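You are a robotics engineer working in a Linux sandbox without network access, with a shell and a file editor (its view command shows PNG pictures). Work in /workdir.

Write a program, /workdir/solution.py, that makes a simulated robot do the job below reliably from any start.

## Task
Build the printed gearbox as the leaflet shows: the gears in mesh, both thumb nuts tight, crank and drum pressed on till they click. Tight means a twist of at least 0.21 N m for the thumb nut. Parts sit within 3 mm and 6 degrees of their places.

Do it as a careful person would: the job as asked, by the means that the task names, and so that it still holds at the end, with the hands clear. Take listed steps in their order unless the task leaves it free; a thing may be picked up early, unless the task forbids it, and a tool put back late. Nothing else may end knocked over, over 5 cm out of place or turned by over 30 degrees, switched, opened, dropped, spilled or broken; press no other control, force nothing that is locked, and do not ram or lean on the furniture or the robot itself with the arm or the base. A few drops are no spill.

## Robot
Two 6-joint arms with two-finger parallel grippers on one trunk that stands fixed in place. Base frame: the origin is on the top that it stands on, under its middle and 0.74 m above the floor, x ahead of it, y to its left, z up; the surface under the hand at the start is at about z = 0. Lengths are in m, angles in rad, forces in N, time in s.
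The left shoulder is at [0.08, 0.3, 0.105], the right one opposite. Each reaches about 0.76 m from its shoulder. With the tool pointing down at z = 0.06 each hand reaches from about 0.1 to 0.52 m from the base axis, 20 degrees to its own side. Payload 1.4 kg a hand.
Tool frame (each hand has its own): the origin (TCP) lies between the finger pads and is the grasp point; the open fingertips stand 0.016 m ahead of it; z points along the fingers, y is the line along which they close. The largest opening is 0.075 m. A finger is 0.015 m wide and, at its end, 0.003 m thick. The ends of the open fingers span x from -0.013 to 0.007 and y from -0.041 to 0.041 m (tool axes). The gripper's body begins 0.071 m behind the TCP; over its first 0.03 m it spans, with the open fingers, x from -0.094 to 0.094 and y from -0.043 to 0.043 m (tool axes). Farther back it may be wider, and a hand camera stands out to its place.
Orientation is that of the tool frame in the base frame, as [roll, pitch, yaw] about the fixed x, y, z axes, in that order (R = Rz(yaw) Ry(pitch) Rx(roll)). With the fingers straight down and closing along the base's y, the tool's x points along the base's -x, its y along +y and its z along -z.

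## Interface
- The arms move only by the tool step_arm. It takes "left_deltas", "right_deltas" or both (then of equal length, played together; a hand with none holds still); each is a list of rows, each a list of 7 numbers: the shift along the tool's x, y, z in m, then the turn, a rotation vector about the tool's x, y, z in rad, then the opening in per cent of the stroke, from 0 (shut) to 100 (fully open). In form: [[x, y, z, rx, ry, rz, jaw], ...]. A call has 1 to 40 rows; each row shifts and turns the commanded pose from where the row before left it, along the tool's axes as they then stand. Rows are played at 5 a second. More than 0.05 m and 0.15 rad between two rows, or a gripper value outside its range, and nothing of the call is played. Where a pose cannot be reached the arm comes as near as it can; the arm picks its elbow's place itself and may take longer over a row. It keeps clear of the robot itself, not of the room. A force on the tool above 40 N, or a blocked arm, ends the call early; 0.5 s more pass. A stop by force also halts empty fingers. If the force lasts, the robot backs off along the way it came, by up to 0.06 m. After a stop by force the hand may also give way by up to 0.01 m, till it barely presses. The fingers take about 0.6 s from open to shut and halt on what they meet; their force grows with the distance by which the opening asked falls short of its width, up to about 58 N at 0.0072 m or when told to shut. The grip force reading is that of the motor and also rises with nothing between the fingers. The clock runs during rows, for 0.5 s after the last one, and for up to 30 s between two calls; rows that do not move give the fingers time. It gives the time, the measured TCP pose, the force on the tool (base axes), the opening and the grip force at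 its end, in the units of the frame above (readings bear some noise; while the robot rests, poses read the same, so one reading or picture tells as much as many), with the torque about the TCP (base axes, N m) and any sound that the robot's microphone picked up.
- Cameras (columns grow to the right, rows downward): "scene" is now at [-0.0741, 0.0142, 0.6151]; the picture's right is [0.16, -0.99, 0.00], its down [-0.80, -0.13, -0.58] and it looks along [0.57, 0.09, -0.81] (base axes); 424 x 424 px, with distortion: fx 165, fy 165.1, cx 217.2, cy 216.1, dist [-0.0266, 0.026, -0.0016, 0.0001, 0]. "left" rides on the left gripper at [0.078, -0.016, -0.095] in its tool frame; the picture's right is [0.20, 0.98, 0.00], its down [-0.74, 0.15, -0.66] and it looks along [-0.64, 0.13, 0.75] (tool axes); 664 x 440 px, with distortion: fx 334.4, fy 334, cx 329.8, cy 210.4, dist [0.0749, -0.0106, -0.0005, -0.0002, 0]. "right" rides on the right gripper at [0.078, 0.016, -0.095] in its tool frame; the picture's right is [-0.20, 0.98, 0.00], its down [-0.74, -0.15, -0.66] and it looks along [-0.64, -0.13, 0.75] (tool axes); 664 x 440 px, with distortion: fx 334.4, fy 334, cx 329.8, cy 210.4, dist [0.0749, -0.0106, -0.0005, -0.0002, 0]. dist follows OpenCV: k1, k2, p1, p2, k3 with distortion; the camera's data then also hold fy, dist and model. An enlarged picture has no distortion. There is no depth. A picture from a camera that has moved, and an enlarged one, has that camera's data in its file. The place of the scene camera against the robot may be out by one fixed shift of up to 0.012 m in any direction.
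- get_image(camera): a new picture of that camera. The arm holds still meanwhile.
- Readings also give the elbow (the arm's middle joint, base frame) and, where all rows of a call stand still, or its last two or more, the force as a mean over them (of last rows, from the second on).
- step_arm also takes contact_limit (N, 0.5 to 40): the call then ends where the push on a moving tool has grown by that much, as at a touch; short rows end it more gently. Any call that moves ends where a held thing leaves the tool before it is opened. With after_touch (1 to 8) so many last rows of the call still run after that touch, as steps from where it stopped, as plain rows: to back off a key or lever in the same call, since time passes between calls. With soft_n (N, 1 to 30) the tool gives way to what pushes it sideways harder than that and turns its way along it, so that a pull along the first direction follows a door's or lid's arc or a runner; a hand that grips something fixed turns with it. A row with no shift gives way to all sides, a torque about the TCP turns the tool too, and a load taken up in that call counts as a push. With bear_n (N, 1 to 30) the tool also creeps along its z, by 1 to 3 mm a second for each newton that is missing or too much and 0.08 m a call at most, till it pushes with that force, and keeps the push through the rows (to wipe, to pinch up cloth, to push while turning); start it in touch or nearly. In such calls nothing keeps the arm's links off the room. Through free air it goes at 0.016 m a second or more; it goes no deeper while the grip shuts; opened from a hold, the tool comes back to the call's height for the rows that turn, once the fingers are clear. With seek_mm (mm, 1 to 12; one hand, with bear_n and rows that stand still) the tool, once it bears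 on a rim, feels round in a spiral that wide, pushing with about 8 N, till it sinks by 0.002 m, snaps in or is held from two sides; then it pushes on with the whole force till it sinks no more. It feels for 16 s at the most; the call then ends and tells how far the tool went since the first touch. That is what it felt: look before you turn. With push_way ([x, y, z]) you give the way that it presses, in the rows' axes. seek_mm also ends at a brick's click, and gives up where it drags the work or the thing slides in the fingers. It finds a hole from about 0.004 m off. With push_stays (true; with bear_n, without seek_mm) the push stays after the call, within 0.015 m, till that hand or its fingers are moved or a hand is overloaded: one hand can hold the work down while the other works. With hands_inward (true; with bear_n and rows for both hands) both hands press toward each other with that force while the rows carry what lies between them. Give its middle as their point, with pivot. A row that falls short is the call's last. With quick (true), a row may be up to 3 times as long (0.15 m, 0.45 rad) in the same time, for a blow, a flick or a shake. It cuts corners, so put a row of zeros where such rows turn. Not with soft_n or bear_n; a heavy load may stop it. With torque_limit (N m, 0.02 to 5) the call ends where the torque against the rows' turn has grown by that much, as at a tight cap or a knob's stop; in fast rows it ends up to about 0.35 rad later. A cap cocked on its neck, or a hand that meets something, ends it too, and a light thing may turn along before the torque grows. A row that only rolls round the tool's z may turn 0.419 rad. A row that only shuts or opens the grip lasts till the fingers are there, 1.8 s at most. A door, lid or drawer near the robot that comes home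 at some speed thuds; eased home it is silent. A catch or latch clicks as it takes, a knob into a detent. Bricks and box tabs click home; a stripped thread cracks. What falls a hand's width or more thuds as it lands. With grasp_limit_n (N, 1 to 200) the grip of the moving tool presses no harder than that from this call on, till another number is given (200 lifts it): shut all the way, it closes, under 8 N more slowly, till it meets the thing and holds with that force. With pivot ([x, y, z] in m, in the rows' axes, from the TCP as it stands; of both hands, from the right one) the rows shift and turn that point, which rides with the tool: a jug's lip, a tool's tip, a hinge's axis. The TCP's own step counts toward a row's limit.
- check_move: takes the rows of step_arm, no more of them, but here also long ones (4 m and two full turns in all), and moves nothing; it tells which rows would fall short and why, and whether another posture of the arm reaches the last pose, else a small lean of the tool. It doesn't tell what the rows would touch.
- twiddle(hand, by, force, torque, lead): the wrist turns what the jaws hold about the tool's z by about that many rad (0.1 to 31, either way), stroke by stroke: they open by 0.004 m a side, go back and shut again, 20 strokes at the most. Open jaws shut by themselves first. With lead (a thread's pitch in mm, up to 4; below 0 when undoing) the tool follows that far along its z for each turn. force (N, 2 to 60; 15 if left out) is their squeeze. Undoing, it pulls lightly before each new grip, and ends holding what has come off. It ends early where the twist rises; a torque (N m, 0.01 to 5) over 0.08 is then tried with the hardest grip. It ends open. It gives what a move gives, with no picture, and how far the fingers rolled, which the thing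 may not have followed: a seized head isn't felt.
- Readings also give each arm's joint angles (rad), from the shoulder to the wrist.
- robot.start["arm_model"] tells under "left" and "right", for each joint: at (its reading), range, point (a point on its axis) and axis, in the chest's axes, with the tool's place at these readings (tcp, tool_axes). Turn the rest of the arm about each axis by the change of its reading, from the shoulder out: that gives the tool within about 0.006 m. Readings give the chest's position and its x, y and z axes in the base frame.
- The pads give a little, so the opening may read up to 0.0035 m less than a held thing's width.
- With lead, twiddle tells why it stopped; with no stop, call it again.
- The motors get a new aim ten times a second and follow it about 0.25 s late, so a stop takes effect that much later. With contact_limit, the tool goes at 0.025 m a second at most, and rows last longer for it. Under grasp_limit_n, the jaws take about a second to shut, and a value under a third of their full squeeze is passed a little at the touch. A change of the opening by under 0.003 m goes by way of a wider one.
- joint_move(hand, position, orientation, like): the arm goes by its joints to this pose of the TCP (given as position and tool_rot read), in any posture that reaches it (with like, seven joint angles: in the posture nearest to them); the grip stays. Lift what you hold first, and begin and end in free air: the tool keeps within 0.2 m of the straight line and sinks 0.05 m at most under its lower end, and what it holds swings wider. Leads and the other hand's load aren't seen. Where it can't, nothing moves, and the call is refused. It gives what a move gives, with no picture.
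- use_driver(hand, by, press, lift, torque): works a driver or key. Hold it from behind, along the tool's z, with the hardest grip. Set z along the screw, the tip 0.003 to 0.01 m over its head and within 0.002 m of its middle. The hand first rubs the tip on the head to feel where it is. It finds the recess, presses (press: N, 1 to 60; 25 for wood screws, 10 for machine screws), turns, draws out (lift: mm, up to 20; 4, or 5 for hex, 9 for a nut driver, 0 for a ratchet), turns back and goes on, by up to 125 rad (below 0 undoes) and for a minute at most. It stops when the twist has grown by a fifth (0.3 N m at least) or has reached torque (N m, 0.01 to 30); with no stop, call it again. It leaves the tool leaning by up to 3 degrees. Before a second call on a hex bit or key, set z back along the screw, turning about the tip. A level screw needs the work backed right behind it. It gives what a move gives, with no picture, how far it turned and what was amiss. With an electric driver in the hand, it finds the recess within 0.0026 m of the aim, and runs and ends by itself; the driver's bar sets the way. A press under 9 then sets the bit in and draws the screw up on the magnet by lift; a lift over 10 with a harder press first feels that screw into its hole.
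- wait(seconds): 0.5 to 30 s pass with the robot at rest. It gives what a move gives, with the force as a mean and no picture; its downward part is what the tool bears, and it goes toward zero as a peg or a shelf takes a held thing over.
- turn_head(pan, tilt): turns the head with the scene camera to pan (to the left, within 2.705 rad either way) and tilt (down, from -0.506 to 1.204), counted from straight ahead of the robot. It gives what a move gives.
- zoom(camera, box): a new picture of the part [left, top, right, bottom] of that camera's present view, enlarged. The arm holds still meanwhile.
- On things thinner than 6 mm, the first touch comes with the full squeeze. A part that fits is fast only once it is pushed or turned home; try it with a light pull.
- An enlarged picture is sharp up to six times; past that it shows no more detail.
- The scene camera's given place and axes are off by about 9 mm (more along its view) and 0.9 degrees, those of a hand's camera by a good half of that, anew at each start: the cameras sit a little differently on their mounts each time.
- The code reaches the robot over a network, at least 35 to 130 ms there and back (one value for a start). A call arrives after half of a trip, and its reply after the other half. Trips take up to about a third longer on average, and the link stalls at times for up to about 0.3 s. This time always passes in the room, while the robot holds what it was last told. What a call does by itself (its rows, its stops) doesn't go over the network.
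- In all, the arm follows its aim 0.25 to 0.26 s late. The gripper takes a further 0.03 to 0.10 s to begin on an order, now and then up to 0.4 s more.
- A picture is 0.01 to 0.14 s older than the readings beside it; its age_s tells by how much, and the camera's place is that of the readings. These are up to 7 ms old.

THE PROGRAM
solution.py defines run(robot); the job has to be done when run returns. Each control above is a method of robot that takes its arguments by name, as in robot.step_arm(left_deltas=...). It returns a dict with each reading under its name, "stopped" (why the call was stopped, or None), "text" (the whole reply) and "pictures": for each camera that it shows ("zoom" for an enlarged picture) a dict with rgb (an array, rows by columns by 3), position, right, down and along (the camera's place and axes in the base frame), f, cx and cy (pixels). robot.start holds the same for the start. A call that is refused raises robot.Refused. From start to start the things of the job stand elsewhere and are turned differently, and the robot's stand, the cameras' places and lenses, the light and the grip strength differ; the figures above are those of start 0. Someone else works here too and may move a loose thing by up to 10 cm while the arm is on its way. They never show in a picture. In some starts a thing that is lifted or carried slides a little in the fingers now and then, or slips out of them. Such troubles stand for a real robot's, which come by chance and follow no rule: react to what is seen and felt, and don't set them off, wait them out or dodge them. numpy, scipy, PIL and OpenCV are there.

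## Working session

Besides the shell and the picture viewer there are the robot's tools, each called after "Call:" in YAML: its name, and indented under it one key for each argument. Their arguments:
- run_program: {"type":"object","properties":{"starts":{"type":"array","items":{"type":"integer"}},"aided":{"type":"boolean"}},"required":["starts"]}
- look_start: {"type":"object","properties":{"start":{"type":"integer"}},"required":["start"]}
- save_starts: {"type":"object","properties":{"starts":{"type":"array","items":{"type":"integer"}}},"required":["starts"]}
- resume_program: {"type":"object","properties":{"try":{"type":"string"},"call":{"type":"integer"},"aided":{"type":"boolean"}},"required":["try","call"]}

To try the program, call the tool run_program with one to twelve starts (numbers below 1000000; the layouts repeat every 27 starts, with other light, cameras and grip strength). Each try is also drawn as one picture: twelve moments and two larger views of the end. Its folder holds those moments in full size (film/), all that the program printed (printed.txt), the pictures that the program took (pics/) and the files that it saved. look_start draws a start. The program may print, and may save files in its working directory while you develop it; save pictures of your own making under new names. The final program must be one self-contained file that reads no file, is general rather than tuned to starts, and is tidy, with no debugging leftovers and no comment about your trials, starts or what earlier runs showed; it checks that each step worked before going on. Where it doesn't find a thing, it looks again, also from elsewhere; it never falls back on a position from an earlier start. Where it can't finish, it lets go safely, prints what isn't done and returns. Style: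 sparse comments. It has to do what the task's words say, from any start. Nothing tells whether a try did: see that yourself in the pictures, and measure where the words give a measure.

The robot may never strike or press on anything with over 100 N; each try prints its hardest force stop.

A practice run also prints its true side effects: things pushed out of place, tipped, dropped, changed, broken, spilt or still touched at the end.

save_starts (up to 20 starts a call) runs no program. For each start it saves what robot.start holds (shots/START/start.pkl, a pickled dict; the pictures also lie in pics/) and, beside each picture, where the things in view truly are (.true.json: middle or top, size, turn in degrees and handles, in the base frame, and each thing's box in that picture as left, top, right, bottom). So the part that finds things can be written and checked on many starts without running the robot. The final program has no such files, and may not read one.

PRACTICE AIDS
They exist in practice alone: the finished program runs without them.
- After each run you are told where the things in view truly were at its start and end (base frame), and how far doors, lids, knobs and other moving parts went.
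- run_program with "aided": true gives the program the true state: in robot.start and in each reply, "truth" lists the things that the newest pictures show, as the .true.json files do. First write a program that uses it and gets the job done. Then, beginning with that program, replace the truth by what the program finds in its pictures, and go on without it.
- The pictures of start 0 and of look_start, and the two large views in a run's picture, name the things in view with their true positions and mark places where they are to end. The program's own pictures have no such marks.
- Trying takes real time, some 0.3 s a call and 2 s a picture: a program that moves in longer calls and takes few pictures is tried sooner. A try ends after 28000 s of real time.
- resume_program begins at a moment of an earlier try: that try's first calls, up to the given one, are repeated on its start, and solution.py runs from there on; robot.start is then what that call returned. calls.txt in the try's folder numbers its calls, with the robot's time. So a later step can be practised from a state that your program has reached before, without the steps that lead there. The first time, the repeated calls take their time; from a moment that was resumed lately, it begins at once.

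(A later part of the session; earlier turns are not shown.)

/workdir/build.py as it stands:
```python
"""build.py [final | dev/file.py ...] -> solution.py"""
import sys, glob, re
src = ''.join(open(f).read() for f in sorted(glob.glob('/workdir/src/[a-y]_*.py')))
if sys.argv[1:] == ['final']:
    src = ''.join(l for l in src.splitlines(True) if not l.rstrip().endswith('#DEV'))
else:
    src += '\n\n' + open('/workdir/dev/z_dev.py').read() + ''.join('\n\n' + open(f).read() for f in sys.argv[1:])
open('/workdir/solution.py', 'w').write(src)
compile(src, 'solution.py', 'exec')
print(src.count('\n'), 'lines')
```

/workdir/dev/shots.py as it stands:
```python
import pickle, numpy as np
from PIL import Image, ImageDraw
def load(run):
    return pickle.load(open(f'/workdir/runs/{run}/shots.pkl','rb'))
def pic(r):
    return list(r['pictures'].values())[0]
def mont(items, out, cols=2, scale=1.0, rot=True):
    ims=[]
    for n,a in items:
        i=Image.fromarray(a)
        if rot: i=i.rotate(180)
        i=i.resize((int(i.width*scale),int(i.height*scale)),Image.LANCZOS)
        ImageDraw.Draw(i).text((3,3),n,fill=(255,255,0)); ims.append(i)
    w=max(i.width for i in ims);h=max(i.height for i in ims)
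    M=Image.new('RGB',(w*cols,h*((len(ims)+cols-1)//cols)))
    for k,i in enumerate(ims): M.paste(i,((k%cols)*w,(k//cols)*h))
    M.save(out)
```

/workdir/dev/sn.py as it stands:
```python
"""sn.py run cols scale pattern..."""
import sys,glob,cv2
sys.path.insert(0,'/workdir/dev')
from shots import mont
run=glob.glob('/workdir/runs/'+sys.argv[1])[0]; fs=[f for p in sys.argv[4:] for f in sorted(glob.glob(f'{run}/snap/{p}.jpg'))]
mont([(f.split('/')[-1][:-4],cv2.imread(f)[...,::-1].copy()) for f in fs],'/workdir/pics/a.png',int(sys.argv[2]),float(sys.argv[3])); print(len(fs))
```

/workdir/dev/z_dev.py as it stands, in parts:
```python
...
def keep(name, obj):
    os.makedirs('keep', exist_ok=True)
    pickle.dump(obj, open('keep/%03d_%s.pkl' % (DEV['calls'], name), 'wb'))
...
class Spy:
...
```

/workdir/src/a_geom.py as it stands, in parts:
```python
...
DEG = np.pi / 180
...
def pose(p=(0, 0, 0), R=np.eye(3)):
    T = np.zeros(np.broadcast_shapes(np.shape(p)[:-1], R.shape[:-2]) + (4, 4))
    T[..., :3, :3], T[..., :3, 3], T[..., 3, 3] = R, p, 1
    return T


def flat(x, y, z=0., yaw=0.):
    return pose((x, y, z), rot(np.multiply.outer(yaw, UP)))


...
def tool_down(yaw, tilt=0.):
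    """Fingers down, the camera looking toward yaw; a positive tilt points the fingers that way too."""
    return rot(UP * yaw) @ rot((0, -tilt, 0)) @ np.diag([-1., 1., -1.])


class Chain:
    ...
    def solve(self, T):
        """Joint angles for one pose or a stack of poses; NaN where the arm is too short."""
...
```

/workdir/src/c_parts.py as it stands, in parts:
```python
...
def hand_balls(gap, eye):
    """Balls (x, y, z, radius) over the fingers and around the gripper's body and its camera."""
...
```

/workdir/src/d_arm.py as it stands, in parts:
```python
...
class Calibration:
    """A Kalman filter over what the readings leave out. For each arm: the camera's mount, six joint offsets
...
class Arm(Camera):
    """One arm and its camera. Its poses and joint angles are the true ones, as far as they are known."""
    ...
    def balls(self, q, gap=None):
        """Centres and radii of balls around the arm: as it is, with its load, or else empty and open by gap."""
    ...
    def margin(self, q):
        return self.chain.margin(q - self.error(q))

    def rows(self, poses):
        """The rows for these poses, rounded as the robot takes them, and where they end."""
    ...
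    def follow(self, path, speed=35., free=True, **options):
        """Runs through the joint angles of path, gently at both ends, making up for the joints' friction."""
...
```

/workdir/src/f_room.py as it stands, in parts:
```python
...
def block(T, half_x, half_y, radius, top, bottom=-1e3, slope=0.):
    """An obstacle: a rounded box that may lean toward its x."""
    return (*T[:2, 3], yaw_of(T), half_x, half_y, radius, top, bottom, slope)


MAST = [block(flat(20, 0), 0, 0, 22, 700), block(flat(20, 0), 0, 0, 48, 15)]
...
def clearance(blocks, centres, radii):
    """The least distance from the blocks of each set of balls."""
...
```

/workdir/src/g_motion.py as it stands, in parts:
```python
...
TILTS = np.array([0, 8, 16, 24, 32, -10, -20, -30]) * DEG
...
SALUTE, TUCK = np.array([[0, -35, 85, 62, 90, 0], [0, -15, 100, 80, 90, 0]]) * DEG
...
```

```bash
cd /workdir && grep -v -e stock -e travel -e '  base' -e '  at ' runs/017_start4/log.txt | cut -c1-200 | head -70; python3 dev/sn.py 017_start4 3 .8 '1[01]*_held' '1[01]*_base'
```

```text
[12 7s] base from afar (333.7 37.6 0.0 yaw -84.3 lean 0.0) truth [328.  40.  33.] yaw -84.0 tilt 0
[25 41s] STEP long spacer D right cost 1.72 tilt 0.00 (310.5 -131.3 0.0 yaw -0.2 lean 0.0)
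[28 73s]   sight long spacer score 0.83 share 0.73 moved [-5.2  0.  -0.7] (305.3 -131.3 -0.7 yaw 1.5 lean 0.6)
[31 77s]   grasp miss [-0.5  0.3  0.7]
[32 78s]   gap 14.00 of 16
[35 84s]   held long spacer share 0.86 n 68 support 0.54 moved [-0.5 -0.1 -1.7  0.9 -0.4  0.2] sd [0.1 0.1 2.4 0.1 0.1 0.2] truth [334. -14.  68.] err [ 6.8 -7.6 -1. ] yaw 145.0 tilt 0
[37 86s]   first [ 0.3 -0.2 33.9]
[39 88s]   over [ 0.3 -0.4 32.3]
[40 90s]   lower 23.00 [-0.2 -0.2 23.1] F [0.1 1.  1.9]
[41 91s]   lower 11.50 [-0.2 -0.4  9.6] F [0.7 0.9 1.1]
[42 93s]   lower -1.50 [-1.1 -1.2 -0.8] F [3.5 3.2 7.8]
[45 96s]   seated long spacer share 0.88 off [ 0.1 -0.  -4.  -0.1 -0.4 -0.6] truth [334. -17.  23.] err [ 2.8 -6.6 -0. ] yaw 147.0 tilt 0
[45 96s] STEP short spacer C right cost 5.40 tilt 8.00 (264.7 -193.5 0.0 yaw -0.4 lean 0.0)
[47 100s]   sight short spacer score 0.93 share 1.00 moved [-7.7  1.2  0.9] (257.0 -192.2 0.9 yaw -0.2 lean 0.6)
[49 103s]   grasp miss [-0.6 -0.4 -0.1]
[50 104s]   gap 13.80 of 16
[53 109s]   held short spacer share 0.99 n 79 support 0.36 moved [ 0.1 -0.3 -0.8 -1.1 -1.   0.1] sd [0.3 0.3 2.  0.1 0.1 0.1] truth [329.  19.  76.] err [ 4.2 -6.5 -1.1] yaw 108.0 tilt 0
[55 111s]   first [-0.8  0.  44.6]
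[56 112s]   over [ 0.5  0.3 42.4]
[57 114s]   lower 35.00 [-0.1  0.  34.2] F [3.3 3.4 0.5]
[58 115s]   lower 23.33 [-0.4 -0.  22.7] F [-2.1 -1.8  1. ]
[59 116s]   lower 11.67 [-0.5 -0.7 10.7] F [-1.4 -1.6  0.3]
[60 118s]   lower -1.50 [-1.1 -0.9 -0.4] F [1.7 0.7 8.5]
[63 123s]   seated short spacer share 0.78 off [ 0.1  0.   0.6  0.6  0.2 -0.4] truth [330.  20.  18.] err [ 4.2 -6.  -0.4] yaw 108.0 tilt 0
[63 123s] STEP input pinion A left cost 1.33 tilt 8.00 (235.0 158.5 0.0 yaw -0.2 lean 0.0)
[66 131s]   sight input pinion score 0.91 share 0.94 moved [-2.8 -0.2 -0.9] (232.2 158.4 -0.9 yaw 35.1 lean 0.3)
[72 140s]   grasp miss [0.2 0.1 0.2]
[73 141s]   gap 15.00 of 16
[76 145s]   held input pinion share 0.86 n 135 support 0.60 moved [ 0.1 -0.1 -0.1  0.6 -1.2  0.5] sd [0.3 0.2 0.2 0.1 0.2 0.3] truth [320.  97.  81.] err [ 6.7 -7.4  0.1] yaw -48.0 tilt 1
[78 147s]   first [ 0.4 -1.3 36. ]
[79 148s]   over [-0.1 -0.5 31.6]
[80 150s]   lower 23.00 [ 0.  -0.6 23.3] F [-0.8 -0.3  1.3]
[81 151s]   lower 11.50 [ 0.4 -0.8 12.7] F [ 0.5 -0.2  1.7]
[82 153s]   lower -1.50 [ 0.5 -0.5 -0.3] F [ 2.1 -1.1  5.4]
[85 156s]   seated input pinion share 0.90 off [ 0.2  0.   0.4  0.4 -0.7 -1. ] truth [322.  96.  40.] err [ 6.5 -7.7  0.5] yaw -48.0 tilt 0
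[85 156s] STEP double gear B left cost 1.09 tilt 8.00 (283.2 342.8 0.0 yaw 0.1 lean 0.0)
[87 160s]   sight double gear score 0.88 share 0.95 moved [-0.1 -0.5 -1.3] (283.1 342.3 -1.3 yaw 35.5 lean 1.0)
[93 168s]   grasp miss [ 1.  -0.4  1.1]
[94 169s]   gap 27.30 of 28.30
[97 174s]   held double gear share 0.88 n 328 support 0.57 moved [ 0.6 -0.6 36.3  0.7 -0.3  0.4] sd [0.3 0.2 0.1 0.  0.1 0.1] truth [323.  59.  75.] err [ 7.5 -7.9 -0.5] yaw 141.0 tilt 1
[99 178s]   first [ 0.3 -0.3 48.5]
[103 183s]   over [-0.2 -0.6 43.6]
[104 184s]   lower 35.00 [ 0.7 -0.2 35.2] F [-0.8 -0.7  1.8]
[105 186s]   lower 23.33 [ 0.7 -0.2 23.1] F [ 0.1 -0.1  1.3]
[106 187s]   lower 11.67 [ 0.4 -0.  11.5] F [-0.3  0.1  0.6]
[107 189s]   lower -1.50 [-0.9  0.1  6.8] F [ 0.4 -0.7 23.6]
[109 191s]   held double gear share 0.82 n 319 support 0.47 moved [ 1.8  0.4  0.  -0.5  0.7  0.1] sd [0.4 0.2 0.1 0.  0.1 0.2] truth [325.  60.  75.] err [ 7.5 -8.   0.9] yaw 105.0 tilt 2
[111 193s]   first [ 0.4  0.5 47.7]
[115 198s]   over [-0.2 -0.1 44.2]
[116 199s]   lower 35.00 [ 0.1 -0.2 33.9] F [ 0.3 -0.6  1.9]
[117 201s]   lower 23.33 [-0.1 -0.1 22.4] F [ 1.1 -1.3  0. ]
[118 202s]   lower 11.67 [ 0.4  0.1 11.3] F [-1.2 -1.2  0.9]
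[119 204s]   lower -1.50 [-0.   0.6  6.9] F [ 0.4 -1.2 22.6]
[121 206s]   held double gear share 0.81 n 315 support 0.56 moved [ 1.4 -0.3 36.  -0.3 -0.2 -0.2] sd [0.3 0.2 0.1 0.1 0.1 0.1] truth [325.  59.  76.] err [ 8.2 -8.4  0.9] yaw 105.0 tilt 2
[123 210s]   first [-0.9  0.3 47.9]
[125 212s]   over [-0.4 -0.1 45.5]
[126 213s]   lower 35.00 [-1.6  1.6 40. ] F [-0.9 -1.6 17.7]
[127 215s] Traceback (most recent call last):
  File "solution.py", line 1393, in run
    job.fit(*step)
    ~~~~~~~^^^^^^^
  File "solution.py", line 1333, in fit
    return self.place(arm, kind, spot, height)
           ~~~~~~~~~~^^^^^^^^^^^^^^^^^^^^^^^^^
  File "solution.py", line 1310, in place
    raise Trouble(f'the {kind} does not go on')
<run_path>.Trouble: the double gear does not go on

[127 215s] real 253.71
2
```

```bash
cd /workdir
cat > dev/x9.py <<'E'
def run(robot):
    robot = Spy(robot); cal = Calibration(); arms = [Arm(robot, h, cal) for h in ('left', 'right')]; D = []
    for a in arms: a.follow([TUCK, SALUTE])
    a = arms[0]; a.follow([TUCK]); rng = np.random.default_rng(int(robot.start['left_position'][0] * 1e4))
    while len(D) < 260:
        centre, r = ((60, 300), rng.uniform(60, 230)) if len(D) % 3 else ((20, 0), rng.uniform(50, 170))
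        b = rng.uniform(-2.4, 1) if len(D) % 3 else rng.uniform(-.8, 1.7)
        T = pose((centre[0] + r * np.cos(b), centre[1] + r * np.sin(b), rng.uniform(20, 130)), tool_down(rng.uniform(-4, 4), rng.choice(TILTS)))
        q = a.chain.solve(T)
        if a.margin(q) < .02: continue
        try: text = robot.check_move(left_deltas=a.rows([T])[0])['text']
        except robot.Refused as e: text = 'refused ' + str(e)
        D.append((q, text))
    keep('D', D)
E
python3 build.py dev/x9.py
```

```text
1401 lines
```

Call:
run_program:
  starts: [1]
  aided: true

```text
start 1: the program ran to its end; ended at 23 s after 263 calls; force stops 0; side effects: none; picture: runs/018_start1/film.png
truly, at the start (base frame, m): gearbox base middle [0.332, 0.017, 0.033], turned -90.0 degrees; pillar middle [0.616, -0.148, 0.017], turned -19.0 degrees; pillar middle [0.242, -0.146, 0.017], turned -123.0 degrees; pillar middle [0.218, 0.081, 0.017], turned -164.0 degrees; pillar middle [0.415, -0.246, 0.017], turned -179.0 degrees; short spacer middle [0.197, 0.02, 0.006], turned -163.0 degrees; short spacer middle [0.199, -0.052, 0.006], turned -26.0 degrees; long spacer middle [0.257, -0.203, 0.011], turned 49.0 degrees; double gear middle [0.32, 0.286, 0.011], turned 116.0 degrees; double gear middle [0.444, 0.29, 0.011], turned -171.0 degrees; input pinion middle [0.338, 0.36, 0.028], turned 152.0 degrees; output gear middle [0.183, 0.315, 0.017], turned 73.0 degrees; gearbox cover middle [0.422, 0.062, 0.004], turned -90.0 degrees; thumb nut middle [0.535, -0.141, 0.007], turned -10.0 degrees; thumb nut middle [0.089, -0.14, 0.007], turned 108.0 degrees; crank middle [0.288, 0.205, 0.015], turned 140.0 degrees
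truly, at the end (base frame, m): gearbox base middle [0.332, 0.017, 0.033], turned -90.0 degrees; pillar middle [0.616, -0.148, 0.017], turned -19.0 degrees; pillar middle [0.242, -0.146, 0.017], turned -123.0 degrees; pillar middle [0.218, 0.081, 0.017], turned -164.0 degrees; pillar middle [0.415, -0.246, 0.017], turned -179.0 degrees; short spacer middle [0.197, 0.02, 0.006], turned -163.0 degrees; short spacer middle [0.199, -0.052, 0.006], turned -26.0 degrees; long spacer middle [0.257, -0.203, 0.011], turned 49.0 degrees; double gear middle [0.32, 0.286, 0.011], turned 116.0 degrees; double gear middle [0.444, 0.29, 0.011], turned -171.0 degrees; input pinion middle [0.338, 0.36, 0.028], turned 152.0 degrees; output gear middle [0.183, 0.315, 0.017], turned 73.0 degrees; gearbox cover middle [0.422, 0.062, 0.004], turned -90.0 degrees; thumb nut middle [0.535, -0.141, 0.007], turned -10.0 degrees; thumb nut middle [0.089, -0.14, 0.007], turned 108.0 degrees; crank middle [0.288, 0.205, 0.015], turned 140.0 degrees
```

```bash
cd /workdir && cat > /tmp/t.py <<'E'
import sys; sys.path.insert(0,'/workdir/dev')
from lib import *
import re,collections
D=pickle.load(open(glob.glob('/workdir/runs/018_start1/keep/*D.pkl')[0],'rb'))
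class R: start=pickle.load(open('/workdir/shots/1/start.pkl','rb'))
a=Arm(R,'left',Calibration())
print(collections.Counter(re.sub(r'[-\d.]+','#',t)[:150] for q,t in D).most_common(6))
for which,blocks in (('turret',[block(flat(60,300),0,0,50,150)]),('mast',MAST)):
    L=[]
    for i,(q,t) in enumerate(D):
        if (i%3>0)!=(which=='turret'): continue
        C,Rr=a.balls(q,75); n=len(C)-19 if which=='turret' else len(C)
        d=[clearance(blocks,C[k:k+1],Rr[k:k+1]) for k in range(n)]; k=int(np.argmin(d))
        L.append((d[k],'every' in t,k,C[k,2],q[2]/DEG))
    L.sort(); print(which,' '.join(('%d'%d+('' if ok else 'X')+('(%d z%d e%d)'%(k,z,e) if (ok and d<0) or (not ok and d>5) else '')) for d,ok,k,z,e in L if -15<d<40 or (not ok and d>0) or (ok and d<0)))
print(len(hand_balls(75,(0,0,0))))
E
python3 /tmp/t.py
```

```text
[('every row is in reach', 126), ("left hand would fall short: row # (row #: the arm would meet the robot's body; short by # m and # rad; no clear posture reaches the last pose from her", 93), ('left hand would fall short: row # (row #: joint # at its end (# is at the shoulder); short by # m and # rad; another posture of the arm reaches the la', 16), ("left hand would fall short: row # (row #: the arm would meet the robot's body; short by # m and # rad; another posture of the arm reaches the last pos", 13), ('left hand would fall short: row # (row #: joint # at its end (# is at the shoulder); short by # m and # rad; no clear posture reaches the last pose fr', 9), ('left hand would fall short: row # (row #: joint #, # at its end (# is at the shoulder); short by # m and # rad; another posture of the arm reaches the', 2)]
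turret -14X -14X -13X -12X -10X -10X -8(222 z164 e135) -4X -3X -1X -1X 0X 0X 0X 1X 2X 4X 5X(9 z81 e134) 6X(222 z180 e138) 7X(202 z136 e136) 7X(203 z126 e138) 8 9X(175 z160 e128) 9 10X(191 z80 e149) 11 12X(202 z81 e148) 12X(194 z85 e147) 14 17X(203 z96 e143) 18X(194 z96 e145) 18X(8 z62 e130) 19 21 24 25 26 26 26 26 27X(202 z73 e145) 29 29X(183 z107 e141) 29 30 30 31 31X(199 z150 e131) 31 32 32 33X(198 z78 e146) 33X(175 z144 e125) 34X(11 z97 e124) 37 37 38 39 43X(199 z91 e142) 44X(202 z142 e131) 44X(10 z103 e120) 45X(194 z152 e128) 50X(195 z80 e143) 52X(220 z94 e131) 52X(220 z114 e116) 52X(220 z117 e106) 52X(220 z123 e107) 52X(220 z126 e122) 52X(220 z131 e134) 52X(220 z133 e141) 52X(220 z133 e140) 52X(220 z138 e135) 52X(220 z139 e137) 52X(220 z158 e129) 52X(220 z171 e127) 52X(220 z176 e117) 52X(220 z186 e105) 52X(220 z186 e118) 52X(220 z208 e117) 52X(220 z214 e125) 52X(220 z228 e106) 52X(220 z237 e117)
mast -46(242 z264 e108) -45(242 z245 e115) -43(241 z206 e116) -38(216 z182 e109) -35(243 z305 e118) -26(223 z220 e79) -23(203 z133 e113) -23(205 z180 e107) -22(203 z177 e113) -22(206 z152 e131) -19(236 z329 e101) -18(203 z152 e108) -18(233 z324 e72) -17(242 z174 e130) -17(207 z127 e127) -15(243 z192 e136) -13X -11X -10X -10(179 z109 e91) -10X -7(243 z283 e128) -6(205 z203 e112) -3(222 z206 e77) -1(199 z104 e124) 2 3 4X 6 10 11 11 12 15 15X(243 z275 e120) 17 18 18X(202 z144 e126) 18 19X(182 z128 e122) 19 20 21 21X(243 z284 e124) 22 22X(11 z30 e146) 22 24 24 26 34 36 44X(204 z158 e146) 46X(225 z145 e149) 46X(225 z148 e148) 46X(225 z157 e130)
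225
```

```bash
cd /workdir; ls; wc -l src/*
```

```text
build.py
dev
montage.py
pics
runs
shots
solution.py
src
start0
  156 src/a_geom.py
  287 src/b_vision.py
   79 src/c_parts.py
  276 src/d_arm.py
  100 src/e_find.py
   88 src/f_room.py
  128 src/g_motion.py
  220 src/h_job.py
 1334 total
```

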